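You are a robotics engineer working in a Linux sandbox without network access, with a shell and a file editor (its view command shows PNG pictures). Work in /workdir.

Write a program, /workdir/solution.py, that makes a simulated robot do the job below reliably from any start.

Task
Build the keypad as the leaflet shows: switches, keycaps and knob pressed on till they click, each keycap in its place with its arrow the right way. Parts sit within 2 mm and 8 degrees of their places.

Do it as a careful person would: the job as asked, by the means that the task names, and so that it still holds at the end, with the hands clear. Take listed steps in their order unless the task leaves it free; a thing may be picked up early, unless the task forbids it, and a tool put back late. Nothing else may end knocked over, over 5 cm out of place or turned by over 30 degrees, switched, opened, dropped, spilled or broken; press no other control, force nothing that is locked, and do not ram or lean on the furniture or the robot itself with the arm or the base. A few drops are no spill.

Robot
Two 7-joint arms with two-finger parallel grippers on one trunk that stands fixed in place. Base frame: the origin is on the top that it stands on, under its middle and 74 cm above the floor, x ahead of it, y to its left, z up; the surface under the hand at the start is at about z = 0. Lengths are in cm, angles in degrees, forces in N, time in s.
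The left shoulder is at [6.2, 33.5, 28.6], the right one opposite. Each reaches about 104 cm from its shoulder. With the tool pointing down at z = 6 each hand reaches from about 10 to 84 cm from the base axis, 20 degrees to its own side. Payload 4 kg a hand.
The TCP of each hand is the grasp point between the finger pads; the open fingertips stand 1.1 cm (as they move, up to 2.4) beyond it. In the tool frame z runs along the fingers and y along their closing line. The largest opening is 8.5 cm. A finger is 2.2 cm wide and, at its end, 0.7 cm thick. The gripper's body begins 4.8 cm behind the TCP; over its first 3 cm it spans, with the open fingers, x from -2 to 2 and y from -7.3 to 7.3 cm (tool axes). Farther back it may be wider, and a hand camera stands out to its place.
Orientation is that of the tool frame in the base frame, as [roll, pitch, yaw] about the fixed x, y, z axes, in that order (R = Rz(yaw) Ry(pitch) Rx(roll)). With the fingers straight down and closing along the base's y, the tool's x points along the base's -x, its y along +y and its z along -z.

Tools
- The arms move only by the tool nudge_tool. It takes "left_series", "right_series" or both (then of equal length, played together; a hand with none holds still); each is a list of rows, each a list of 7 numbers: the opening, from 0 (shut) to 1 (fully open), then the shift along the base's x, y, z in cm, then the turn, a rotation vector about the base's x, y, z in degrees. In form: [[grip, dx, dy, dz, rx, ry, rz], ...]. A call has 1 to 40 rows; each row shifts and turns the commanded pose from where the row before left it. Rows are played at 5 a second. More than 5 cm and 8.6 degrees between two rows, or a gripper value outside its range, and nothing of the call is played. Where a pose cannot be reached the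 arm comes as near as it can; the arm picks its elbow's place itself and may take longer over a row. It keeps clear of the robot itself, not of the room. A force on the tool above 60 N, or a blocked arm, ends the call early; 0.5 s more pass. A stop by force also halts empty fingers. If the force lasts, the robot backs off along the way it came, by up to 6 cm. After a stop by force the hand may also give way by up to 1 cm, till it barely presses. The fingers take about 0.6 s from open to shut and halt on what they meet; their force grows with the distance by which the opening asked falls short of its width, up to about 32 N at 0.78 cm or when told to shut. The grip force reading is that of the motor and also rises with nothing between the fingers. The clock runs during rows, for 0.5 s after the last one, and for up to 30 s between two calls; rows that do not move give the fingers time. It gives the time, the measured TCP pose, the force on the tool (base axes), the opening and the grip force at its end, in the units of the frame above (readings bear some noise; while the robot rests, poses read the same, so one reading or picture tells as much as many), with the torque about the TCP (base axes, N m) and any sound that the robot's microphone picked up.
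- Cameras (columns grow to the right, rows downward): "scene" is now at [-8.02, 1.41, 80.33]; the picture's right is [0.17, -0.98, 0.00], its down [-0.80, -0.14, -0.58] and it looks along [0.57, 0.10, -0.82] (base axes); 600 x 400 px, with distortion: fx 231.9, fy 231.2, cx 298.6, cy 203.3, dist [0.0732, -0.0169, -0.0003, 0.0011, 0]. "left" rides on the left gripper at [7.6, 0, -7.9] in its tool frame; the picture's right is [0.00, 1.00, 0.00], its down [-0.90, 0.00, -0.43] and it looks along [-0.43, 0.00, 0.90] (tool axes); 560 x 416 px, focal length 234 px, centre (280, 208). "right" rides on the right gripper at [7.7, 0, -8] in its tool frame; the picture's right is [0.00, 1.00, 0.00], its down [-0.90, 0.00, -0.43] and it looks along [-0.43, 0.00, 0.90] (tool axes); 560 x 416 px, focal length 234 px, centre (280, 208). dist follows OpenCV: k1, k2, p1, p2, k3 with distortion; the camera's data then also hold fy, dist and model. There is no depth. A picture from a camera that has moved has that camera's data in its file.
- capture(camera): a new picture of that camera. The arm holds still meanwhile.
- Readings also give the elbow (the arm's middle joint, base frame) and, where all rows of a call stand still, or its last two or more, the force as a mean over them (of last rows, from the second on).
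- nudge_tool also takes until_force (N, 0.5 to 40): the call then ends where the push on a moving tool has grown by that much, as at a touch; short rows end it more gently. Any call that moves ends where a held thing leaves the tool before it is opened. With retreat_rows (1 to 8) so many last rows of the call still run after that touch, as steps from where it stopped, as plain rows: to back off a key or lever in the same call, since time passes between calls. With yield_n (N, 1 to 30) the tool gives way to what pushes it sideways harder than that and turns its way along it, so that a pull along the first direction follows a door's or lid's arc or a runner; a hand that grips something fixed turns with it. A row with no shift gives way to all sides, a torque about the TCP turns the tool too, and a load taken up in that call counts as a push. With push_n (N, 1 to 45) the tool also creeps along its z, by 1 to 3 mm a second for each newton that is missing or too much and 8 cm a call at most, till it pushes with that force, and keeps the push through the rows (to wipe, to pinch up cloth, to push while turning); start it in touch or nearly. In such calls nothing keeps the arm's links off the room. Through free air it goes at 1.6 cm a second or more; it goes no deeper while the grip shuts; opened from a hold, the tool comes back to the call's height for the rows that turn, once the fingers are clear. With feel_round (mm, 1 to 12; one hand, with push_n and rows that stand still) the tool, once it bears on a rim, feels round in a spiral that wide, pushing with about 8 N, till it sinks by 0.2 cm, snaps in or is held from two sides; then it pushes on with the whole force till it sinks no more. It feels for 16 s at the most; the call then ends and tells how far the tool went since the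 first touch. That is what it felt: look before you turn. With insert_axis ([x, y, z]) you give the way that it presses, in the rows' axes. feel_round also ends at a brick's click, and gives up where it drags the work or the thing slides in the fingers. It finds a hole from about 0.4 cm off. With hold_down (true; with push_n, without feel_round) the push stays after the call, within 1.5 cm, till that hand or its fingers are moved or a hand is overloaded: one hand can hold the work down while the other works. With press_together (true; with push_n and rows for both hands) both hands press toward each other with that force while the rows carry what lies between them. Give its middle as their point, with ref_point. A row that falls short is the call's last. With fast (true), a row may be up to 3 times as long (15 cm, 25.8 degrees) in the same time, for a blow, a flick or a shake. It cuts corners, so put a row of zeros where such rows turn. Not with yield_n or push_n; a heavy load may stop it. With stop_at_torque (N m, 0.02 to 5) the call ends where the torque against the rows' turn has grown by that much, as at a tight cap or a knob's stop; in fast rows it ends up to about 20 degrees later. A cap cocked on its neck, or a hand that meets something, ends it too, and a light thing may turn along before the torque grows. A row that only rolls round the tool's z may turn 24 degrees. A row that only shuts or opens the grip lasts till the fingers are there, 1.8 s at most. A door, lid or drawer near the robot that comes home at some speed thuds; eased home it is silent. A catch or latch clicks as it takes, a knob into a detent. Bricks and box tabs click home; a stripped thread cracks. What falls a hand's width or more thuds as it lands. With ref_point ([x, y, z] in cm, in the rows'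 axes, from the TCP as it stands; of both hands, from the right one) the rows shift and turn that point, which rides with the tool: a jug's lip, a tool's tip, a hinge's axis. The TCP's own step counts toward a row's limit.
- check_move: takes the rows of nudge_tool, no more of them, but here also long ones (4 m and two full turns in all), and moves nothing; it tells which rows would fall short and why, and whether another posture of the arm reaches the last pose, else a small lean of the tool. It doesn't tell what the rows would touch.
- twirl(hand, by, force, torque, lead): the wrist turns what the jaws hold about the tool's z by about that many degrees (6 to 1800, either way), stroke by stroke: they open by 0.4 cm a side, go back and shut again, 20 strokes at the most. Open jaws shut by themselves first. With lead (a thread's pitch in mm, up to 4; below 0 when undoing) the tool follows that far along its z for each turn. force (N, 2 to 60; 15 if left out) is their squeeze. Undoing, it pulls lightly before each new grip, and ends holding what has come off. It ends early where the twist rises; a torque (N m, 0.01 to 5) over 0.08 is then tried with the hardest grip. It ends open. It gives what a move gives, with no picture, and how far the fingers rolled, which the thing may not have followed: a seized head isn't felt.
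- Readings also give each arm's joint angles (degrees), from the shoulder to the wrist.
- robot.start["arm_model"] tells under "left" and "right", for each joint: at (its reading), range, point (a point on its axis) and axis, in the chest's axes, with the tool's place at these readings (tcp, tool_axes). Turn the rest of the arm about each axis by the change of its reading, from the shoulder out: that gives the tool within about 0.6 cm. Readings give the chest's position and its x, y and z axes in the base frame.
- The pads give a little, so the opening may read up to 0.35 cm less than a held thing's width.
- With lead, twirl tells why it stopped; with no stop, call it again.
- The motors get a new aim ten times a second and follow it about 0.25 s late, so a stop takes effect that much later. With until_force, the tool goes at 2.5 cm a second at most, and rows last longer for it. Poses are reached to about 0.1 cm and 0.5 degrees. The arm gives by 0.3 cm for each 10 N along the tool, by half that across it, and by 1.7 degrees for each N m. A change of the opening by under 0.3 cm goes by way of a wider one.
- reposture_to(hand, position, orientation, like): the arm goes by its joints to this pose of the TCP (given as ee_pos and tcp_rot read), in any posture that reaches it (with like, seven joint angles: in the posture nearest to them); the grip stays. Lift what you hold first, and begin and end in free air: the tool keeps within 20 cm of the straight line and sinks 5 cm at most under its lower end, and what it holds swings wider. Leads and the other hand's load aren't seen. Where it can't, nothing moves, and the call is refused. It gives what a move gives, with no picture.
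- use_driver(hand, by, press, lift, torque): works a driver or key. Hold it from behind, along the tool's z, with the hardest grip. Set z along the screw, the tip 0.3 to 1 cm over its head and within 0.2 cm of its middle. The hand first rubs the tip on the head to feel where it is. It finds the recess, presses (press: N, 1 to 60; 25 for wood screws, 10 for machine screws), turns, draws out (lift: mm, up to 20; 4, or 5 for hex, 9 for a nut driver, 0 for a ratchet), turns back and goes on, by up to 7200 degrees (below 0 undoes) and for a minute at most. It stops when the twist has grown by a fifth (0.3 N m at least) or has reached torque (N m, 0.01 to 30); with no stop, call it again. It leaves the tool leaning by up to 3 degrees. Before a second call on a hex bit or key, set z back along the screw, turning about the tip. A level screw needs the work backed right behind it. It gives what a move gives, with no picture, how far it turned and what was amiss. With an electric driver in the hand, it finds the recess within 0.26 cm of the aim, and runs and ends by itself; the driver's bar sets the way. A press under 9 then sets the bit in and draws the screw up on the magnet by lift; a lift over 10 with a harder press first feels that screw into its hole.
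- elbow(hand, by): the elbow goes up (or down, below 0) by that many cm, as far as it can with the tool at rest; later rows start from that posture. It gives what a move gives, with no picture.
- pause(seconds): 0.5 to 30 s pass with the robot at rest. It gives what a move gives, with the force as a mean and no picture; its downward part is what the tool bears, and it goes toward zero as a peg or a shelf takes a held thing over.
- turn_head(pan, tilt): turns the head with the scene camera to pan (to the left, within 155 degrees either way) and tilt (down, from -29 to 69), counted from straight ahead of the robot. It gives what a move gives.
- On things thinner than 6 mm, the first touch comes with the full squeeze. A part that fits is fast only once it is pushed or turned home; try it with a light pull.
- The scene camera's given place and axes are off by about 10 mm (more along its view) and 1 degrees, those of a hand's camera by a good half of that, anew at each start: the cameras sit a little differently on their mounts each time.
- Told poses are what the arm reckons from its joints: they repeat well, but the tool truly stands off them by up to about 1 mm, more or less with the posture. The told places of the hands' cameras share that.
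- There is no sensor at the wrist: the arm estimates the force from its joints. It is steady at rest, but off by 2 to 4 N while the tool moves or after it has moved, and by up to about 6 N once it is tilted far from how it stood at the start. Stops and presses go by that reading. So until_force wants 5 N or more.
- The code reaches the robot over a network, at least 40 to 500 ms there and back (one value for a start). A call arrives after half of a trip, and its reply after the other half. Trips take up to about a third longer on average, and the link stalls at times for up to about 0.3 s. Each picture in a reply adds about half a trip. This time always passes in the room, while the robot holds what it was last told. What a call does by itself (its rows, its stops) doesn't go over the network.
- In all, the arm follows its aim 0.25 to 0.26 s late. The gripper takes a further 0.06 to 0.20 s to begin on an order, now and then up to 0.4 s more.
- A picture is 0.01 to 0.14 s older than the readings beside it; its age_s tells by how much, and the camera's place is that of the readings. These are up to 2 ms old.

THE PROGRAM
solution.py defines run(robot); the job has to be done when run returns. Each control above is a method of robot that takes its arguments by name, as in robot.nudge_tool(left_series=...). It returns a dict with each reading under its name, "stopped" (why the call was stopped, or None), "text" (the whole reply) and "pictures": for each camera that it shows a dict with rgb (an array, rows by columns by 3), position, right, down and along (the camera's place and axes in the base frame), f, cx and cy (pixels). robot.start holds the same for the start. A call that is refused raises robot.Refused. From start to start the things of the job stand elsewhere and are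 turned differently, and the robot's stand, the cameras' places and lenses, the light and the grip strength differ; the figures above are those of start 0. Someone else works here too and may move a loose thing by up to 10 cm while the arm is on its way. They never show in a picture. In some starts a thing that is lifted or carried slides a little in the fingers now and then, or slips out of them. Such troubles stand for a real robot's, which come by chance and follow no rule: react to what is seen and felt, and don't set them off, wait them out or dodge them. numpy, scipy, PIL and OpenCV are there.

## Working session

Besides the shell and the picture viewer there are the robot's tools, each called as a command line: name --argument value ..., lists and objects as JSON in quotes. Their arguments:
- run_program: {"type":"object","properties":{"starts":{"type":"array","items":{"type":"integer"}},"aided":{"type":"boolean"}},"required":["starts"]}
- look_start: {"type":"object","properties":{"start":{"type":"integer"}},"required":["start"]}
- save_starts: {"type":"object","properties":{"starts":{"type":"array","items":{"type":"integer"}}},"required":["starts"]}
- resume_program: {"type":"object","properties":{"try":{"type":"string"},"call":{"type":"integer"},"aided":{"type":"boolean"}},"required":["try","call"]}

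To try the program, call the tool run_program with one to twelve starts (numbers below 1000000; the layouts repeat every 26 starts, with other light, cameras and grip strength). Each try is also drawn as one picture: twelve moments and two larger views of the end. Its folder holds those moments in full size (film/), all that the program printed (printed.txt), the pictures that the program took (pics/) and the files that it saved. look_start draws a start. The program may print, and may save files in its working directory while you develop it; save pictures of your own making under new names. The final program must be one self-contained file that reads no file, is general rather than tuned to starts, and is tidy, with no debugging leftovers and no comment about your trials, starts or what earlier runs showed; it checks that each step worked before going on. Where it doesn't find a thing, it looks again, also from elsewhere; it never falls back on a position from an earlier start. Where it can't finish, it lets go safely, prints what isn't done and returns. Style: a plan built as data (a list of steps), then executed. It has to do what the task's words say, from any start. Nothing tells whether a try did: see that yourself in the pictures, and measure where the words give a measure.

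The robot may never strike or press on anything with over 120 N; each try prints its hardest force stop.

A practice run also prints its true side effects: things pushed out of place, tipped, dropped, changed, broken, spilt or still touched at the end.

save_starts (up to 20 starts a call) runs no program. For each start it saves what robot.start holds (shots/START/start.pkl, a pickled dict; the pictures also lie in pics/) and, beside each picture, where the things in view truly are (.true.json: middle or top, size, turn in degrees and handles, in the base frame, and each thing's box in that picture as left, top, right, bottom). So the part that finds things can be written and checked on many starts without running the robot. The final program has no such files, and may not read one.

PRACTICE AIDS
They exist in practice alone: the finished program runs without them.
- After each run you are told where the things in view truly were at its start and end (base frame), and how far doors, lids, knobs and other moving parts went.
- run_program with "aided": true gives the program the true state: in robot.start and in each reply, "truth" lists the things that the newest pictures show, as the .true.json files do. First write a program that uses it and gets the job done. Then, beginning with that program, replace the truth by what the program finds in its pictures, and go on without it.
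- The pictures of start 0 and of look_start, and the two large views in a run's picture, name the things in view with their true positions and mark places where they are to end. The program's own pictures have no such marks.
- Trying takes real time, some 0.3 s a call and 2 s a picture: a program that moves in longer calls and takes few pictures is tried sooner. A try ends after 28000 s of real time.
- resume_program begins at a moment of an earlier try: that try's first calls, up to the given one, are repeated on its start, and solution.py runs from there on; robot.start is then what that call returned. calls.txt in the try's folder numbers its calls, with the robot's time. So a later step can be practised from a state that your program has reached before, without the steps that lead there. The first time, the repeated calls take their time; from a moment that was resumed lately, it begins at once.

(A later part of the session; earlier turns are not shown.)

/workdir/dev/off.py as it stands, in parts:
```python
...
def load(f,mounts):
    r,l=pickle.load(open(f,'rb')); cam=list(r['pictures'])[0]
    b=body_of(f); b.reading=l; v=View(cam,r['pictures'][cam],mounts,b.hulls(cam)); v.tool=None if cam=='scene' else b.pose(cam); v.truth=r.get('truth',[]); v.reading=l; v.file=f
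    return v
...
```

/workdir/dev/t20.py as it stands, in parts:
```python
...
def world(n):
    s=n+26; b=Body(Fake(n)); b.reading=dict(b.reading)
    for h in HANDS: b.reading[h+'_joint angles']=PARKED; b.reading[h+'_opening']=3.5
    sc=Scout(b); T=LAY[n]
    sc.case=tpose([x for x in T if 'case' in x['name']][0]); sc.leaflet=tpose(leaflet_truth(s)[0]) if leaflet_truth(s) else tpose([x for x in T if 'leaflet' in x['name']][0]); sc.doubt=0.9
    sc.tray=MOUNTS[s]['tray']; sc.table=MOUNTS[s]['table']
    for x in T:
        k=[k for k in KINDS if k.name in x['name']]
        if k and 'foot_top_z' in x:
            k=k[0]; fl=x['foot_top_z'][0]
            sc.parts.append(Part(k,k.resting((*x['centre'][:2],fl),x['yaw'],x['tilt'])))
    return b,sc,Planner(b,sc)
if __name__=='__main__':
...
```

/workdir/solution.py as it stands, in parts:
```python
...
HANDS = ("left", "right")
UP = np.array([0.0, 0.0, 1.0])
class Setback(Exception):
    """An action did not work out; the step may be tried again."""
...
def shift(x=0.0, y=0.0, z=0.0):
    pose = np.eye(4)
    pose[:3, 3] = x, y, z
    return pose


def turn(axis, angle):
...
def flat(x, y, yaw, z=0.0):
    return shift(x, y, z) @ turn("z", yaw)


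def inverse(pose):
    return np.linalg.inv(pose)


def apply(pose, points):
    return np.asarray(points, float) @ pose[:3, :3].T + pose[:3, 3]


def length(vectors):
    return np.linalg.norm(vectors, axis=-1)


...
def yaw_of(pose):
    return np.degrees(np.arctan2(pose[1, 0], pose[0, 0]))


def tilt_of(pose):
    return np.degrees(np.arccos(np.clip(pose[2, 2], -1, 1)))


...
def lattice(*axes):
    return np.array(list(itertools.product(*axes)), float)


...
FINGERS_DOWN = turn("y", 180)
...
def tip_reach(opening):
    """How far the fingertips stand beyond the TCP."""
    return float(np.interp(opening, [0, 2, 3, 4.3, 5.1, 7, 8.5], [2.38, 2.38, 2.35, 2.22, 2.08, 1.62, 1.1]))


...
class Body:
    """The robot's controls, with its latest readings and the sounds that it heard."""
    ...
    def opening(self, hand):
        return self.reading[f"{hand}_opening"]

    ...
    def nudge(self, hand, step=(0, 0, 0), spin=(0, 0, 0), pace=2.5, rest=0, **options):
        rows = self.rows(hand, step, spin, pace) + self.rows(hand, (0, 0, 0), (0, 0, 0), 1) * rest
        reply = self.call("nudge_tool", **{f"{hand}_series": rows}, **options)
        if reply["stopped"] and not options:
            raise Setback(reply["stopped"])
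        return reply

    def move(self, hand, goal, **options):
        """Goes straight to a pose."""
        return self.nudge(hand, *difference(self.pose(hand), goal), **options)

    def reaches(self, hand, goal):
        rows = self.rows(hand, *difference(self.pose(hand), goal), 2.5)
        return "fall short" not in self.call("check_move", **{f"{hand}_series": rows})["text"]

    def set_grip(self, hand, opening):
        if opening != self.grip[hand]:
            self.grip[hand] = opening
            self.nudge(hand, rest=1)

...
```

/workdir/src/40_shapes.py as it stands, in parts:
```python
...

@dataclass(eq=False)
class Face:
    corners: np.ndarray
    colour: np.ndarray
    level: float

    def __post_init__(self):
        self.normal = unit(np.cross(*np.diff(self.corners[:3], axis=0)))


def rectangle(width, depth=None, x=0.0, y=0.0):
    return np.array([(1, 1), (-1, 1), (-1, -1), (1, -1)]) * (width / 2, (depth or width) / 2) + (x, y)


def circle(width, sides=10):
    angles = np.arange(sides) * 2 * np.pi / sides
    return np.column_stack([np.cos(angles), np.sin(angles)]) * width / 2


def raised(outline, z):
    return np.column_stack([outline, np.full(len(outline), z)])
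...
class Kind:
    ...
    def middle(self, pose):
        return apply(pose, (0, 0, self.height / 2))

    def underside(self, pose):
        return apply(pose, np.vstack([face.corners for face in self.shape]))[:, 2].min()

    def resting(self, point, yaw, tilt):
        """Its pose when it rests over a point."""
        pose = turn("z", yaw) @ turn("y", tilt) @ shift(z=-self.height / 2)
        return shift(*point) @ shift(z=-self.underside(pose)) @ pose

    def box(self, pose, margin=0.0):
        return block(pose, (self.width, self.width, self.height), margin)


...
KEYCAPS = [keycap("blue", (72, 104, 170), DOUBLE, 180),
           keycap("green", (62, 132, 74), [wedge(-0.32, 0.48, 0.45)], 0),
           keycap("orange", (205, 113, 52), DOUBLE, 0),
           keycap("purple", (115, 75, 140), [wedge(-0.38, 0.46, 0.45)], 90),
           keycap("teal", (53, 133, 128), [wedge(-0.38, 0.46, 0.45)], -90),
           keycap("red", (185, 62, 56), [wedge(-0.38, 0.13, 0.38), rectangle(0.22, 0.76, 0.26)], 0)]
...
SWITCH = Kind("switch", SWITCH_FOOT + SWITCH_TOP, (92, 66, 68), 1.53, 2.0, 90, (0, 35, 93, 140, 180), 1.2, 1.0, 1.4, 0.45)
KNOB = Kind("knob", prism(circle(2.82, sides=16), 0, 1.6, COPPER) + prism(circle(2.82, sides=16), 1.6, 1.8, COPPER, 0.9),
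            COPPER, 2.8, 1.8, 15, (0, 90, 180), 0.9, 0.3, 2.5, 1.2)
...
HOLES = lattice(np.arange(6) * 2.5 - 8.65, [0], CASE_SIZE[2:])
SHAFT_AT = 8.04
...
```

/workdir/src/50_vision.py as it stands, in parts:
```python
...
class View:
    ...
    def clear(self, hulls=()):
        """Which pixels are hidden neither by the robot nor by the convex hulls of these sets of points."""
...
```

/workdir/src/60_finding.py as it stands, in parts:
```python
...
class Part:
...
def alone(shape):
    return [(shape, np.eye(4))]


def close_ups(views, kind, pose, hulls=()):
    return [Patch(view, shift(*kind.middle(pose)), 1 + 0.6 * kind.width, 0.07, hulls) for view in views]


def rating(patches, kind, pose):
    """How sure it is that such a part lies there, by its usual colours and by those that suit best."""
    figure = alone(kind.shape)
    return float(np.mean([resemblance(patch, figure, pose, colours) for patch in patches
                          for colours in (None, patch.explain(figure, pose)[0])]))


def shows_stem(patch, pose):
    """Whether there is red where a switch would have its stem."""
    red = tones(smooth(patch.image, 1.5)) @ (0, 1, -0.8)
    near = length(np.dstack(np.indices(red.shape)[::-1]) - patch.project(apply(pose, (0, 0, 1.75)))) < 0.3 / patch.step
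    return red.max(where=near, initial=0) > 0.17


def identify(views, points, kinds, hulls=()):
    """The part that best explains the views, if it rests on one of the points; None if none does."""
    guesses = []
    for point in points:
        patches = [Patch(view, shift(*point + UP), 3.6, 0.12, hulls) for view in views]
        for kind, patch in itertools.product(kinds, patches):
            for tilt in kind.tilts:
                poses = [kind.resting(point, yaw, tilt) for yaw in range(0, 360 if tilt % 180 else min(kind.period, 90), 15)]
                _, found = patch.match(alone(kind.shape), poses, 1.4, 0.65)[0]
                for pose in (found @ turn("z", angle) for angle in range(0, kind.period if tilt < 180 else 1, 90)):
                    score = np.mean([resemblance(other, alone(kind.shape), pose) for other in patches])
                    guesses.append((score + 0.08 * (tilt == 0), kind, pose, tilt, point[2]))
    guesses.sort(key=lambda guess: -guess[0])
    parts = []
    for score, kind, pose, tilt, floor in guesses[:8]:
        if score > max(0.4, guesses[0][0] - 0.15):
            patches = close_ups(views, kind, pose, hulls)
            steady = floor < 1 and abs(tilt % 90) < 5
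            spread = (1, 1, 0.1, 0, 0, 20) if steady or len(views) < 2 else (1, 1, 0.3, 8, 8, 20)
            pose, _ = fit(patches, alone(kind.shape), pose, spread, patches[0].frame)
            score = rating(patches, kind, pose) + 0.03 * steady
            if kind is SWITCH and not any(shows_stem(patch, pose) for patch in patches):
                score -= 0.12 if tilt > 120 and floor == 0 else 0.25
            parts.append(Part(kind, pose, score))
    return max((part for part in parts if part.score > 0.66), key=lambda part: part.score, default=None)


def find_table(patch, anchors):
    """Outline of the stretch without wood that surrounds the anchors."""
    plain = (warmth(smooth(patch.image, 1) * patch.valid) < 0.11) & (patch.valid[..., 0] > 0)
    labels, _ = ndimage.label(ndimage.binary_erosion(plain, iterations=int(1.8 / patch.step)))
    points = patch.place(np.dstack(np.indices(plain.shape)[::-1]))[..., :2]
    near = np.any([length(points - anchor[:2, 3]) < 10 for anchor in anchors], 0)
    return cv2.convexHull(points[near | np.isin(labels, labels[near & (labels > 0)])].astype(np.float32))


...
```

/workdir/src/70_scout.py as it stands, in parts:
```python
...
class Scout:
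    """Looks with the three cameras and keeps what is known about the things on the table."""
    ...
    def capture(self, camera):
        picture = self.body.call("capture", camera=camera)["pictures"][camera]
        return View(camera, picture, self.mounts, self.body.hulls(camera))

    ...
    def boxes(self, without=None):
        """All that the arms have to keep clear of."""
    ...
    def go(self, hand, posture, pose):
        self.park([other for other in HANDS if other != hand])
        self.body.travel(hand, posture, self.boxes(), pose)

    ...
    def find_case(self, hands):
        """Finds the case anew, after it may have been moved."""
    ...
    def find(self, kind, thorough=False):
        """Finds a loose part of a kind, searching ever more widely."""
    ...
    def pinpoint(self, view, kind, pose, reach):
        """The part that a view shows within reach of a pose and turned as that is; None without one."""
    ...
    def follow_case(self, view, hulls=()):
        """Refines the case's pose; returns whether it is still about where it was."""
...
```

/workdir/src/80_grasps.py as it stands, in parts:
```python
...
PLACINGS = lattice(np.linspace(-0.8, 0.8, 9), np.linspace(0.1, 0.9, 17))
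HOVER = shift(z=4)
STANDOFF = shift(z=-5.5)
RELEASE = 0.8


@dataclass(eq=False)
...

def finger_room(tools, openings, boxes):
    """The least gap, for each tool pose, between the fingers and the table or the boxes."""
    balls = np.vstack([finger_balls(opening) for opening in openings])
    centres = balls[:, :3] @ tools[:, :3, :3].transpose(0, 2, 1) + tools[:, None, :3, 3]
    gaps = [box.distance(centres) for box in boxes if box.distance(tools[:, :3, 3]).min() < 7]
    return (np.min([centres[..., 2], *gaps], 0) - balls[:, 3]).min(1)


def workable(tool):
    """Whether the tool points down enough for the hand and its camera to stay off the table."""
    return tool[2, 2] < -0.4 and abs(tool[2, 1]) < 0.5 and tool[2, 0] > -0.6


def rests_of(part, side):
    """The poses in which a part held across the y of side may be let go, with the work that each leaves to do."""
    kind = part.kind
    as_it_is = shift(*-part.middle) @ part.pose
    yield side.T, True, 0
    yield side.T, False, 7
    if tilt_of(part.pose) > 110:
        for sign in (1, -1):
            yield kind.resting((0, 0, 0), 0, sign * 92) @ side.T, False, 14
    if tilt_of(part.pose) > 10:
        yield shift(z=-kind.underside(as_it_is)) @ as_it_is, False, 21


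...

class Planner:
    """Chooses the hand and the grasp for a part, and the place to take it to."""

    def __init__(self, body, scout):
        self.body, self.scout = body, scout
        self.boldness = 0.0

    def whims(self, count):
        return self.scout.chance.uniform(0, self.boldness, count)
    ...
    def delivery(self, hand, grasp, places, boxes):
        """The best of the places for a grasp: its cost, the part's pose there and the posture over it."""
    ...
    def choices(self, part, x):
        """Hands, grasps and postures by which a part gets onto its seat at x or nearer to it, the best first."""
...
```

```bash
cd /workdir && cat > dev/sub.py <<'E'
def sub(f,a,b):
    f='/workdir/src/'+f if '/' not in f else f
    s=open(f).read(); assert s.count(a)==1,(f,s.count(a),a); open(f,'w').write(s.replace(a,b))
def between(f,a,z,b):
    """replace from a up to (not including) z"""
    f='/workdir/src/'+f if '/' not in f else f
    s=open(f).read(); assert s.count(a)==1,(f,s.count(a),a); i=s.index(a); j=len(s) if z is None else s.index(z,i+1)
    open(f,'w').write(s[:i]+b+s[j:])
E
python - <<'E'
exec(open('dev/sub.py').read())
sub('40_shapes.py','''    def underside(self, pose):
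        return apply(pose, np.vstack([face.corners for face in self.shape]))[:, 2].min()

    def resting(self, point, yaw, tilt):
        """Its pose when it rests over a point."""
        pose = turn("z", yaw) @ turn("y", tilt) @ shift(z=-self.height / 2)
        return shift(*point) @ shift(z=-self.underside(pose)) @ pose
''','''    def corners(self, pose):
        return apply(pose, np.vstack([face.corners for face in self.shape]))

    def lowered(self, pose, point=(0, 0, 0)):
        """Its pose when, turned as it is, it rests over a point."""
        return shift(*(point - np.r_[self.middle(pose)[:2], self.corners(pose)[:, 2].min()])) @ pose

    def resting(self, point, yaw, tilt):
        return self.lowered(turn("z", yaw) @ turn("y", tilt), point)
''')
between('80_grasps.py','def rests_of','class Planner','''def holds_about(frame, width, boxes):
    """For each way to point the fingers at frame and close them along its y: tool poses, openings and costs."""
    for pitch in range(-180, 180, 15):
        tool = frame @ FINGERS_DOWN @ turn("y", pitch) @ shift(z=-tip_reach(width))
        if workable(tool):
            tools = np.array([tool @ shift(aside, 0, depth) for aside, depth in PLACINGS])
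            cramped, stuck = (finger_room(tools, (width, width + spare), boxes) < 0.1 for spare in (1.6, 0.6))
            bite = np.minimum(PLACINGS[:, 1], 1.1 - np.abs(PLACINGS[:, 0]))
            costs = (4 * np.maximum(0, 0.6 - bite) + np.abs(PLACINGS[:, 0]) + 1.5 * cramped
                     + 4 * slant_of(tool) + 5 * tool[2, 1] ** 2)
            yield tools, width + np.where(cramped, 0.6, 1.6), np.where(stuck, np.inf, costs)


def sides_of(part):
    """Frames across whose y a part can be held, its width there, and the poses in which it may then be let go.

    Each of these comes with the work that it leaves: none on the seat, more when it is stood up, turned or just moved.
    """
    kind = part.kind
    for yaw in range(0, 360, 30 if kind is KNOB else 90):
        rests = [(np.eye(4), 0), (np.eye(4), 7)]
        if tilt_of(part.pose) > 110:
            rests += [(kind.resting((0, 0, 0), 0, tilt) @ turn("z", -yaw), 14) for tilt in (92, -92)]
        yield part.pose @ flat(0, 0, yaw, kind.waist), kind.width, rests
    for yaw in range(0, 360, 20):
        frame = flat(*part.middle[:2], yaw, part.middle[2])
        across = kind.corners(inverse(frame) @ part.pose)[:, 1]
        yield frame @ shift(y=(across.min() + across.max()) / 2), np.ptp(across), [(kind.lowered(part.pose), MERE_MOVE)]


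def grasps_of(part, boxes):
    """The grasps that leave the fingers room both where the part lies and where it is let go."""
    for frame, width, rests in sides_of(part):
        corners = lattice((-1.1, 1.1), [0], [tip_reach(width)], [1]).T
        for (tools, openings, costs), (rest, work) in itertools.product(holds_about(frame, width, boxes), rests):
            carried = rest @ inverse(part.pose) @ tools
            costs = np.where((carried @ corners)[:, 2].min(1) > (0.14 if work else part.kind.grip - 0.01), costs, np.inf)
            i, slant = costs.argmin(), slant_of(carried[0])
            if np.isfinite(costs[i]) and workable(carried[0]) and (work or slant < 0.2):
                yield Grasp(part.kind, inverse(tools[i]) @ part.pose, rest, work, width, openings[i],
                            costs[i] + work + slant * (5 if work else 70))


''')
between('80_grasps.py','@dataclass','def finger_room','''@dataclass(eq=False)
class Grasp:
    kind: Kind
    hold: np.ndarray   # the part's pose in the tool frame
    rest: np.ndarray   # its pose over the place that it is taken to
    work: int          # what is left to do after that
    width: float
    opening: float
    cost: float

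    @property
    def direct(self):
        return self.work == 0


def slant_of(tool):
    return 1 + tool[2, 2]


''')
sub('80_grasps.py','RELEASE = 0.8\n','RELEASE = 0.8\nMERE_MOVE = 21\n')
between('60_finding.py','''    for score, kind, pose, tilt, floor in guesses[:8]:''','''def find_table''','''    for score, kind, guess, tilt, floor in guesses[:8]:
        patches = close_ups(views, kind, guess, hulls)
        steady = floor < 1 and tilt % 90 < 5
        freedoms = [False] * (steady or len(views) < 2) + [True] * (len(views) > 1 and (kind is SWITCH or not steady))
        for free in freedoms if score > max(0.4, guesses[0][0] - 0.15) else ():
            spread = (1, 1, 0.3, 15, 15, 20) if free else (1, 1, 0.1, 0, 0, 20)
            pose, _ = fit(patches, alone(kind.shape), guess, spread, patches[0].frame, rounds=18)
            sureness = rating(patches, kind, pose)
            if kind is SWITCH and not any(shows_stem(patch, pose) for patch in patches):
                sureness -= 0.12 if tilt > 120 and floor == 0 else 0.25
            if steady and not free:
                pose, sureness = kind.lowered(pose, (*kind.middle(pose)[:2], floor)), sureness + 0.03
            parts.append(Part(kind, pose, sureness))
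    return max((part for part in parts if part.score > 0.66), key=lambda part: part.score, default=None)


''')
E
cat > src/85_build.py <<'E'

# ---------------------------------------------------------------- handling the parts

PRESS = 0.55   # how far the arm is made to give when it presses: about 10 N
AIMS = [(0, 0), (0, 0), (0.18, 0), (-0.18, 0), (0, 0.15), (0, -0.15), (0.36, 0), (-0.36, 0)]


class Builder:
    """Picks the parts up and presses them on."""

    def __init__(self, robot):
        self.body = Body(robot)
        self.scout = Scout(self.body)
        self.planner = Planner(self.body, self.scout)
        self.hand = self.grasp = None

    def held(self):
        return self.body.pose(self.hand) @ self.grasp.hold

    def holding(self):
        return self.grasp is not None and self.body.opening(self.hand) > 0.6

    def ease(self, goal):
        """Goes to a pose, but stops at a touch."""
        reply = self.body.move(self.hand, goal, pace=0.5, until_force=9)
        if reply["stopped"] or length(self.body.pose(self.hand)[:3, 3] - goal[:3, 3]) > 0.7:
            raise Setback(reply["stopped"] or "the hand fell short")

    def pick(self, part, x):
        body, scout = self.body, self.scout
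        for hand, grasp, posture in itertools.islice(self.planner.choices(part, x), 8):
            tool = part.pose @ inverse(grasp.hold)
            with suppress(Setback):
                body.set_grip(hand, grasp.opening)
                scout.go(hand, posture, tool @ STANDOFF)
                if body.reaches(hand, tool):
                    break
        else:
            raise Setback(f"no hand gets at the {part.kind.name}")
        self.hand = hand
        seen = scout.pinpoint(scout.capture(hand), part.kind, part.pose, 0.8)
        if seen is None:
            raise Setback(f"the {part.kind.name} is no longer as it was")
        tool = seen.pose @ inverse(grasp.hold)
        for back in (2.2, 0.7, 0):
            self.ease(tool @ shift(z=-back))
        body.set_grip(hand, 0)
        slack = 1.2 if grasp.work == MERE_MOVE else 0.22
        if not -slack < body.opening(hand) - grasp.width < 0.22:
            body.set_grip(hand, grasp.opening)
            raise Setback(f"the fingers did not close on the {part.kind.name}")
        scout.parts.remove(part)
        self.grasp, grasp.hold = grasp, inverse(body.pose(hand)) @ seen.pose
        grasp.hold[1, 3] -= part.kind.middle(grasp.hold)[1]
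        body.nudge(hand, 1.5 * UP, pace=0.5)
        body.move(hand, shift(z=1.5) @ tool @ STANDOFF)

    def carry(self, x):
        """Brings the held part over its seat or over a free place; returns the pose that it is to get there."""
        places = self.planner.places(self.hand, self.grasp, x)
        cost, pose, posture = self.planner.delivery(self.hand, self.grasp, places, self.scout.boxes())
        if not np.isfinite(cost):
            raise Setback("the hand does not get there")
        self.scout.go(self.hand, posture, HOVER @ pose @ inverse(self.grasp.hold))
        return pose

    def sight(self, view):
        """Sees how the part truly sits in the fingers."""
        seen = self.scout.pinpoint(view, self.grasp.kind, self.held(), 0.8)
        if seen is None:
            raise Setback(f"the {self.grasp.kind.name} has moved in the fingers")
        self.grasp.hold = inverse(self.body.pose(self.hand)) @ seen.pose

    def feel_down(self, floor, press):
        """Lowers the hand till the arm gives by press, or down to a height; returns whether it met something."""
        body, hand = self.body, self.hand
        aim, give = body.pose(hand)[2, 3], 0.0
        while give < 0.8 * press and body.pose(hand)[2, 3] > floor:
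            body.nudge(hand, (give - press) * UP, pace=0.15)
            aim -= press - give
            give = body.pose(hand)[2, 3] - aim
        return give >= 0.8 * press

    def clicked(self):
        return [sound for sound in self.body.sounds if sound in ("snap", "pop")][-1:] == ["snap"]

    def let_go(self):
        self.body.set_grip(self.hand, self.grasp.width + RELEASE)
        self.grasp = None
        self.body.nudge(self.hand, 2 * UP, pace=0.5)
        self.body.nudge(self.hand, 3 * UP)

    def set_down(self, x):
        kind = self.grasp.kind
        pose = self.carry(x)
        for height in (1.0, 0.3):
            self.ease(shift(z=height) @ pose @ inverse(self.grasp.hold))
        self.feel_down(self.body.pose(self.hand)[2, 3] - 0.7, 0.15)
        self.scout.parts.append(Part(kind, self.held()))
        self.scout.focus = kind.middle(pose)
        self.let_go()

    def press_on(self, x):
        body, scout, kind = self.body, self.scout, self.grasp.kind
        seat = None
        for aim in AIMS:
            if seat is None:
                seat = inverse(scout.case) @ self.carry(x)
            view = scout.capture(self.hand)
            self.sight(view)
            if not scout.follow_case(view, [kind.box(self.held()).corners()]):
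                scout.find_case([self.hand])
                seat = None
                continue
            tool = scout.case @ shift(*aim) @ seat @ inverse(self.grasp.hold)
            for height in (2.4, kind.snag + 0.75, kind.snag + 0.25):
                self.ease(shift(z=height) @ tool)
            body.sounds.clear()
            met = self.feel_down(tool[2, 3] - 0.5, PRESS)
            if self.clicked() or met and body.pose(self.hand)[2, 3] < tool[2, 3] + 0.15:
                self.let_go()
                return
            body.move(self.hand, HOVER @ tool, pace=1)
        raise Setback(f"the {kind.name} does not go on")

    def press_home(self, kind, x):
        """Presses on a part with the shut fingertips."""
        body, hand = self.body, self.hand
        body.set_grip(hand, 0)
        tool = body.pose(hand)
        top = apply(self.scout.case, (x, 0, kind.seat + kind.height))
        tool = shift(*top - apply(tool, (-np.clip(10 * tool[2, 0], -1.1, 1.1), 0, tip_reach(0)))) @ tool
        for height in (2, 0.8):
            self.ease(shift(z=height) @ tool)
        self.feel_down(tool[2, 3] - 0.8, PRESS)
        body.nudge(hand, 4 * UP, pace=1)
        body.set_grip(hand, kind.width + RELEASE)

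    def confirm(self, kind, x):
        """Makes sure that the part just let go has clicked and sits on its seat."""
        scout = self.scout
        seat = scout.case @ shift(x, 0, kind.seat)
        scout.suspect(kind, kind.middle(seat))
        for _ in range(3):
            if not scout.pinpoint(scout.capture(self.hand), kind, seat, 0.3):
                break
            if self.clicked():
                scout.parts.pop()
                scout.seated.append((kind, x))
                return
            self.press_home(kind, x)
        raise Setback(f"the {kind.name} is not on its seat")

    def mount(self, kind, x):
        """Finds a part and presses it on at x; one that lies badly is first set down somewhere better."""
        for _ in range(5):
            self.pick(self.scout.find(kind, thorough=self.planner.boldness > 0), x)
            if self.grasp.direct:
                self.press_on(x)
                self.confirm(kind, x)
                return
            self.set_down(x)
        raise Setback(f"the {kind.name} will not stand")

    def recover(self):
        """Ends with the hand empty and clear of the table."""
        if self.hand is None:
            return
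        body, hand = self.body, self.hand
        with suppress(Setback):
            body.nudge(hand, max(0.0, 9 - body.pose(hand)[2, 3]) * UP, pace=1)
        if self.holding():
            self.grasp.work, self.grasp.rest = MERE_MOVE, self.grasp.kind.lowered(self.held())
            self.set_down(0)
        elif self.grasp:
            self.scout.suspect(self.grasp.kind, self.held()[:3, 3] * (1 - UP) + UP)
            self.grasp = None
        body.set_grip(hand, max(body.grip[hand], 3.5))

E
cat >> src/70_scout.py <<'E'
    def suspect(self, kind, point):
        """Notes where a part that went astray should be looked for first."""
        self.focus = point
        self.parts.append(Part(kind, shift(*point - UP * kind.height / 2)))

E
cat > src/90_plan.py <<'E'

# ---------------------------------------------------------------- the plan

@dataclass
class Step:
    name: str
    action: callable
    arguments: tuple = ()
    attempts: int = 8


def make_plan(builder):
    scout, slots = builder.scout, list(enumerate(HOLES[:, 0], 1))
    return [Step("survey the table", scout.survey),
            *(Step(f"calibrate the {hand} camera", scout.calibrate, (hand,)) for hand in HANDS),
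            Step("measure the leaflet and the tray", scout.measure),
            *(Step(f"switch into hole {number}", builder.mount, (SWITCH, x)) for number, x in slots),
            *(Step(f"{cap.name} onto switch {number}", builder.mount, (cap, x)) for cap, (number, x) in zip(KEYCAPS, slots)),
            Step("knob onto the shaft", builder.mount, (KNOB, SHAFT_AT)),
            Step("clear the hands", scout.park)]


def perform(builder, step):
    for attempt in range(step.attempts):
        builder.planner.boldness = 1.5 * attempt
        try:
            if attempt:
                builder.recover()
            step.action(*step.arguments)
            return True
        except Setback as setback:
            print(f"{step.name}: {setback}")
    return False


def run(robot):
    builder = Builder(robot)
    plan = make_plan(builder)
    for index, step in enumerate(plan):
        if not perform(builder, step):
            for action in (builder.recover, builder.scout.park):
                with suppress(Setback):
                    action()
            print("Not done:", "; ".join(step.name for step in plan[index:]))
            return
    print("The keypad is built.")
E
cat > dev/hook.py <<'E'


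# ================= dev only
import pickle as _pk, time as _tm, traceback as _tb
np.set_printoptions(precision=2, suppress=True, linewidth=200)
_LOG = open('log.txt', 'w'); _CAPS = []; _B = []
def _log(*a):
    print(f"[{_B[0].body.reading['t']:.0f} c{_N[0]}]" if _B else '', *a, file=_LOG, flush=True)
_N = [0]; _TRUTH = [[]]
def _wrapm(cls, name, after=None, before=None):
    f = getattr(cls, name)
    def g(self, *a, **k):
        if before: before(self, *a, **k)
        try: r = f(self, *a, **k)
        except Setback as e:
            _log('  !', name, str(e)[:150]); raise
        if after: after(self, r, *a, **k)
        return r
    setattr(cls, name, g)
_wrapm(Builder, '__init__', lambda s, r, *a: _B.append(s))
def _call(s, r, control, **k):
    _N[0] += 1
    if control == 'capture': _TRUTH[0] = r.get('truth', [])
    if r.get('stopped') or r.get('heard'): _log('   ', control, 'stopped', str(r.get('stopped'))[:140], 'heard', r.get('heard'))
    if control == 'check_move' and 'fall short' in r['text']: _log('   check', r['text'][:400])
_wrapm(Body, 'call', _call)
def _cap(s, v, camera):
    n = len(_CAPS); b = _B[0]
    cv2.imwrite(f'v{n:03d}.png', np.asarray(v.picture['rgb'], np.uint8)[..., ::-1])
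    g = b.grasp
    _CAPS.append(dict(camera=camera, picture={k: x for k, x in v.picture.items() if k != 'rgb'}, truth=_TRUTH[0],
                      reading={k: x for k, x in s.body.reading.items() if k not in ('pictures', 'truth')}, mounts=dict(s.mounts),
                      case=s.case, tray=s.tray, leaflet=s.leaflet, table=s.table, seated=[(k.name, x) for k, x in s.seated], call=_N[0],
                      parts=[(p.kind.name, p.pose, p.score) for p in s.parts], held=g and (g.kind.name, g.hold.copy(), g.work),
                      who=[f.name for f in _tb.extract_stack() if f.name not in ('g', '_cap')][-3:]))
    _pk.dump(_CAPS, open('caps.pkl', 'wb')); v.number = n
_wrapm(Scout, 'capture', _cap)
def _true(kind, p):
    c = [x for x in _TRUTH[0] if kind.name in x['name'] and 'centre' in x]
    if not c: return ''
    x = min(c, key=lambda x: length(np.subtract(x['centre'], p)))
    return f"true-est {np.subtract(x['centre'], p)} yaw {x.get('yaw')} tilt {x.get('tilt')}"
def _pp(p): return f"{p.kind.name[:6]} {p.middle} y{yaw_of(p.pose):.0f} t{tilt_of(p.pose):.0f} s{p.score:.2f} " + _true(p.kind, p.middle)
_wrapm(Scout, 'inspect', lambda s, r, point, kind, th: _log(f' inspect v{len(_CAPS)-1}', point, [_pp(p) for p in r]))
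_wrapm(Scout, 'pinpoint', lambda s, r, v, kind, pose, reach: _log(f'  pinpoint v{v.number}', _CAPS[-1]['who'][-1], r and (r.middle - kind.middle(pose)) @ v.pose[:3, :3], _pp(r) if r else 'NONE ' + _true(kind, kind.middle(pose))))
_wrapm(Scout, 'follow_case', lambda s, r, *a: _log('  case', r, s.case[:3, 3], round(yaw_of(s.case), 2), [(x['centre'], x['yaw']) for x in _TRUTH[0] if 'case' in x['name']]))
for _n in ('survey', 'calibrate', 'measure', 'find_case', 'overlook', 'look_round', 'sweep'):
    _wrapm(Scout, _n, lambda s, r, *a, _n=_n: _log(_n, f'v{len(_CAPS)-1}', s.case[:2, 3], len(s.spots), f'cpu {_tm.process_time():.0f}'))
_wrapm(Builder, 'mount', None, lambda s, kind, x: _log('MOUNT', kind.name, x, f'cpu {_tm.process_time():.0f}'))
_wrapm(Builder, 'pick', lambda s, r, *a: _log('  picked', s.hand, 'work', s.grasp.work, 'tilt', round(180 - tilt_of(s.body.pose(s.hand))), round(180 - tilt_of(s.grasp.hold)), 'op', s.body.opening(s.hand), s.grasp.kind.middle(s.grasp.hold)))
def _rel(s):
    p = inverse(s.scout.case) @ (s.held() if s.grasp else s.body.pose(s.hand) @ shift(z=2.38))
    return f"{p[:3, 3]} y{yaw_of(p):.1f} t{tilt_of(p):.1f} F{s.body.reading[s.hand + '_contact_force']}"
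_wrapm(Builder, 'feel_down', lambda s, r, *a: _log('  felt', r, _rel(s), s.body.sounds[-2:]), lambda s, *a: _log('  feel', _rel(s)))
_wrapm(Builder, 'recover', None, lambda s: _log('RECOVER', s.holding()))
_run = run
def run(robot):
    t0 = _tm.time()
    try: _run(robot)
    except Exception: print(_tb.format_exc()[-900:])
    print(f"t {_B[0].body.reading['t']:.0f} real {_tm.time() - t0:.0f} pics {len(_CAPS)}")
E
cat > dev/build.sh <<'E'
cd /workdir
cat src/*.py > solution.py
if [ "$1" = dev ]; then cat dev/hook.py $2 >> solution.py; fi
python -m py_compile solution.py && wc -l solution.py
E
python - <<'E'
exec(open('/workdir/dev/sub.py').read())
sub('/workdir/dev/t20.py',"    return b,sc,Planner(b,sc)","""    if os.path.exists('dev/lying.pkl'):
        for p in sc.parts:
            for q in pickle.load(open('dev/lying.pkl','rb')).get(n,[]):
                if length(SWITCH.middle(q)-p.middle)<1: p.pose=q
    return b,sc,Planner(b,sc)""")
E
python dev/t21.py | cut -c1-150 && sh dev/two.sh dev/t20.py | grep -E 'S|NONE'
```

```text
27 [29.7, 45.1, 0.8] -165.0 92 [0.0, 1.6] | got [29.56 45.16  0.77] 93 0.98 in tray frame [ 5.1 -6.9  0.8] [ 0.26 -0.96 -0.05] 0.7s
28 [16.9, -14.7, 0.8] 93.0 92 [0.0, 1.6] | got [ 16.92 -14.78   0.77] 93 0.76 in tray frame [1.4 4.8 0.8] [ 0.74 -0.67 -0.05] 1.1s
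29 [19.1, -7.5, 1.0] 71.0 28 [-0.4, 2.3] | got [19.13 -7.47  1.02] 28 0.76 in tray frame [-5.9  4.6  1. ] [-0.34  0.34  0.88] 2.3s
31 [44.0, -25.2, 0.8] -64.0 92 [0.0, 1.6] | got [ 43.96 -25.26   0.77] 93 0.95 in tray frame [ 9.9 -1.7  0.8] [ 0.44 -0.9  -0.05] 0.7s
31 [36.3, -33.5, 0.8] 165.0 92 [0.0, 1.6] | got [ 36.31 -33.55   0.77] 93 0.97 in tray frame [1.6 6.  0.8] [ 0.26  0.97 -0.05] 0.5s
39 [21.1, -6.7, 0.8] -110.0 92 [0.0, 1.6] | got [21.   -6.83  0.77] 93 0.96 in tray frame [6.2 5.5 0.8] [-0.94  0.33 -0.05] 0.9s
42 [55.5, -23.8, 0.8] 96.0 92 [0.0, 1.6] | got [ 55.65 -23.8    0.77] 93 0.82 in tray frame [3.9 4.8 0.8] [-0.63 -0.78 -0.05] 1.1s
47 [32.5, -16.7, 0.9] 13.0 36 [-0.4, 2.2] | got [ 32.53 -16.61   0.97] 33 0.89 in tray frame [ 7.5 -4.4  1. ] [0.53 0.14 0.84] 1.5s
48 [46.9, -18.2, 0.8] -111.0 92 [0.0, 1.6] | got [ 46.88 -18.18   0.77] 93 0.78 in tray frame [ 2.5 -4.9  0.8] [ 0.34  0.94 -0.05] 3.0s
2 l l r rS0:30/30(17,-36) r lS93:(17,-15) l l l l l l l 14s
10 r r r r r rS0:15/15c(55,-23) r r r r r r l 19s
14 l15/15(24,-24) r r l r r r r rS0:30/30(86,-3) rS0:30/30(91,-18) r15/15(82,-24) r r 13s
16 r r r r r rS93:(56,-24) r l r15/15(18,33) r r r r 15s
20 l l l lS0:30/30(89,10) lS0:30/30(85,10) r l l rS0:(20,23) r l r l 15s
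22 r l r r l rS93:(47,-18) l l l l r l l 16s
24 r r l r r r r r r rS0:30/30(11,27) r r r 17s
1 r15/15(21,44) r15/15(21,40) r r r lS0:63/30(30,45) r r l lS0:15/15(16,-24) l l r 16s
3 r r r r r r28/0(19,-7) r15/15(78,-5) r rS0:45/45(89,-13) lS0:45/45(89,-8) r r r 14s
5 r r l r rS0:33/60(44,-25) rS93:(36,-34) l l r l r l r 18s
9 r15/15c(18,35) r r l r r l r lS0:15/15(19,-28) r l l l 20s
13 l15/15(8,-24) r l l15/15(11,-10) r lS93:(21,-7) rS0:15/15(77,1) r rS0:45/45(91,2) r r15/15(76,-6) r r 16s
23 r r l r r r r l r rS0:15/15(13,22) r r r 15s
```

```bash
cd /workdir && sh dev/build.sh dev
```

```text
1606 solution.py
```

run_program --starts '[33,44,51]' --aided true

```text
start 33: the program ran to its end; ended at 1670 s after 759 calls; force stops 0; side effects: none; picture: runs/014_start33/film.png
truly, at the start (base frame, cm): keypad case middle [43.4, -13.9, 1.9], turned 102.0 degrees; key switch middle [44.5, -47.0, 1.0], turned 10.0 degrees; blue keycap middle [31.6, 23.6, 0.6], turned -60.0 degrees; key switch middle [44.3, -35.0, 1.8], turned 90.0 degrees; green keycap middle [31.0, 3.3, 0.6], turned 8.0 degrees; key switch middle [44.3, -30.8, 1.8], turned 90.0 degrees; orange keycap middle [24.0, 28.0, 0.6], turned -98.0 degrees; key switch middle [29.4, -44.3, 1.0], turned -139.0 degrees; purple keycap middle [29.2, 28.0, 0.6], turned -51.0 degrees; key switch middle [24.4, -29.3, 1.0], turned 101.0 degrees; teal keycap middle [36.0, 26.8, 0.6], turned 21.0 degrees; key switch middle [34.1, -28.8, 1.0], turned -101.0 degrees; red keycap middle [48.4, 23.7, 0.6], turned 71.0 degrees; copper knob middle [49.1, 4.7, 0.9], turned 79.0 degrees; leaflet middle [17.7, 1.3, 13.3], turned 89.0 degrees
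truly, at the end (base frame, cm): keypad case middle [43.4, -13.9, 1.9], turned 102.0 degrees; key switch middle [44.2, -17.5, 2.4], turned -167.0 degrees; blue keycap middle [45.2, -22.3, 3.2], turned 100.0 degrees; key switch middle [42.7, -10.1, 2.4], turned 12.0 degrees; green keycap middle [31.0, 3.3, 0.6], turned 8.0 degrees; key switch middle [43.2, -12.6, 2.4], turned 104.0 degrees; orange keycap middle [24.0, 28.0, 0.6], turned -98.0 degrees; key switch middle [43.7, -15.0, 2.4], turned 12.0 degrees; purple keycap middle [29.2, 28.0, 0.6], turned -51.0 degrees; key switch middle [44.7, -19.9, 2.4], turned -81.0 degrees; teal keycap middle [36.0, 26.8, 0.6], turned 21.0 degrees; red keycap middle [48.4, 23.7, 0.6], turned 71.0 degrees; copper knob middle [49.1, 4.7, 0.9], turned 79.0 degrees
truly, parts that move: desk lamp switch slides from 0 (shut) to 2 (open) mm: -0 at the start, -0 to -0 on the way, -0 at the end
blue keycap onto switch 1: the blue keycap is not on its seat
blue keycap onto switch 1: the blue keycap is not on its seat
blue keycap onto switch 1: no blue keycap was found
blue keycap onto switch 1: no blue keycap was found
blue keycap onto switch 1: no blue keycap was found
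blue keycap onto switch 1: no blue keycap was found
blue keycap onto switch 1: no blue keycap was found
blue keycap onto switch 1: no blue keycap was found
Not done: blue keycap onto switch 1; green keycap onto switch 2; orange keycap onto switch 3; purple keycap onto switch 4; teal keycap onto switch 5; red keycap onto switch 6; knob onto the shaft; clear the hands
t 1670 real 2026 pics 191

start 44: the program ran to its end; ended at 2007 s after 967 calls; force stops 0; side effects: none; picture: runs/014_start44/film.png
truly, at the start (base frame, cm): keypad case middle [52.9, 0.6, 1.9], turned -69.0 degrees; key switch middle [68.3, -22.4, 1.0], turned 68.0 degrees; blue keycap middle [36.7, 13.7, 0.6], turned -143.0 degrees; key switch middle [59.4, -29.2, 1.0], turned 156.0 degrees; green keycap middle [53.8, 23.5, 0.6], turned 152.0 degrees; key switch middle [65.0, -16.3, 1.0], turned -93.0 degrees; orange keycap middle [33.9, 28.7, 0.6], turned -90.0 degrees; key switch middle [33.0, -32.8, 1.0], turned -94.0 degrees; purple keycap middle [55.2, 33.9, 0.6], turned 154.0 degrees; key switch middle [45.1, -30.0, 1.8], turned 90.0 degrees; teal keycap middle [58.2, 29.0, 0.6], turned -12.0 degrees; key switch middle [45.1, -25.8, 1.8], turned 90.0 degrees; red keycap middle [46.9, 20.0, 0.6], turned 106.0 degrees; copper knob middle [35.4, 6.4, 0.9], turned 61.0 degrees; leaflet middle [18.5, -0.7, 13.3], turned 92.0 degrees
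truly, at the end (base frame, cm): keypad case middle [52.8, 0.6, 1.9], turned -68.0 degrees; key switch middle [51.4, 4.0, 2.4], turned -70.0 degrees; blue keycap middle [49.6, 8.8, 2.8], turned -67.0 degrees; key switch middle [53.3, -0.6, 2.4], turned -68.0 degrees; green keycap middle [53.8, 23.5, 0.6], turned 152.0 degrees; key switch middle [52.3, 1.7, 2.4], turned -159.0 degrees; orange keycap middle [33.9, 28.7, 0.6], turned -90.0 degrees; key switch middle [54.2, -2.9, 2.4], turned -158.0 degrees; purple keycap middle [55.2, 33.9, 0.6], turned 154.0 degrees; key switch middle [45.1, -30.0, 1.8], turned 90.0 degrees; teal keycap middle [58.2, 29.0, 0.6], turned -12.0 degrees; key switch middle [45.1, -25.8, 1.8], turned 90.0 degrees; red keycap middle [46.9, 20.0, 0.6], turned 106.0 degrees; copper knob middle [35.4, 6.4, 0.9], turned 61.0 degrees
switch into hole 3: the switch has moved in the fingers
switch into hole 3: the switch has moved in the fingers
switch into hole 3: the switch has moved in the fingers
switch into hole 3: the switch has moved in the fingers
switch into hole 4: the switch has moved in the fingers
switch into hole 6: no hand gets at the switch
switch into hole 6: no hand gets at the switch
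switch into hole 6: no hand gets at the switch
switch into hole 6: no hand gets at the switch
switch into hole 6: no hand gets at the switch
blue keycap onto switch 1: the blue keycap is not on its seat
blue keycap onto switch 1: no blue keycap was found
blue keycap onto switch 1: no blue keycap was found
blue keycap onto switch 1: no blue keycap was found
blue keycap onto switch 1: no blue keycap was found
blue keycap onto switch 1: no blue keycap was found
blue keycap onto switch 1: the blue keycap is not on its seat
blue keycap onto switch 1: the blue keycap is not on its seat
Not done: blue keycap onto switch 1; green keycap onto switch 2; orange keycap onto switch 3; purple keycap onto switch 4; teal keycap onto switch 5; red keycap onto switch 6; knob onto the shaft; clear the hands
t 2007 real 2685 pics 230

start 51: the program ran to its end; ended at 709 s after 364 calls; force stops 0; side effects: none; picture: runs/014_start51/film.png
truly, at the start (base frame, cm): keypad case middle [62.9, -4.8, 1.9], turned -31.0 degrees; key switch middle [55.2, -25.0, 1.0], turned 39.0 degrees; blue keycap middle [34.5, 26.5, 0.6], turned -155.0 degrees; key switch middle [53.9, -18.4, 1.0], turned -43.0 degrees; green keycap middle [41.7, 11.9, 0.6], turned 18.0 degrees; key switch middle [58.6, -20.5, 1.0], turned -113.0 degrees; orange keycap middle [37.1, 42.7, 0.6], turned -119.0 degrees; key switch middle [38.7, -24.7, 1.0], turned -29.0 degrees; purple keycap middle [59.8, 40.8, 0.6], turned -110.0 degrees; key switch middle [45.1, -30.0, 1.8], turned 90.0 degrees; teal keycap middle [40.5, 35.6, 0.6], turned -65.0 degrees; key switch middle [45.1, -25.8, 1.8], turned 90.0 degrees; red keycap middle [43.0, 23.0, 0.6], turned 154.0 degrees; copper knob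 middle [53.1, 7.6, 0.9], turned 54.0 degrees; leaflet middle [20.3, -4.4, 13.3], turned 102.0 degrees
truly, at the end (base frame, cm): keypad case middle [62.9, -4.8, 1.9], turned -31.0 degrees; key switch middle [55.5, -0.3, 2.4], turned 149.0 degrees; blue keycap middle [34.5, 26.5, 0.6], turned -155.0 degrees; key switch middle [67.0, -21.1, 1.0], turned -92.0 degrees; green keycap middle [41.7, 11.9, 0.6], turned 18.0 degrees; key switch middle [47.3, -8.3, 0.8], turned 131.0 degrees; orange keycap middle [37.1, 42.7, 0.6], turned -119.0 degrees; key switch middle [38.7, -24.7, 1.0], turned -29.0 degrees; purple keycap middle [59.8, 40.8, 0.6], turned -110.0 degrees; key switch middle [45.1, -30.0, 1.8], turned 90.0 degrees; teal keycap middle [40.5, 35.6, 0.6], turned -65.0 degrees; key switch middle [45.1, -25.8, 1.8], turned 90.0 degrees; red keycap middle [43.0, 23.0, 0.6], turned 154.0 degrees; copper knob middle [53.1, 7.6, 0.9], turned 54.0 degrees
switch into hole 1: the switch has moved in the fingers
switch into hole 1: the switch has moved in the fingers
switch into hole 2: the switch has moved in the fingers
switch into hole 2: the switch has moved in the fingers
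switch into hole 2: stopped (right hand): the held thing left the tool; the commanded pose is now the measured one
switch into hole 2: the switch has moved in the fingers
switch into hole 2: the switch has moved in the fingers
switch into hole 2: the switch has moved in the fingers
switch into hole 2: the switch has moved in the fingers
switch into hole 2: the switch has moved in the fingers
Not done: switch into hole 2; switch into hole 3; switch into hole 4; switch into hole 5; switch into hole 6; blue keycap onto switch 1; green keycap onto switch 2; orange keycap onto switch 3; purple keycap onto switch 4; teal keycap onto switch 5; red keycap onto switch 6; knob onto the shaft; clear the hands
t 709 real 728 pics 67
```

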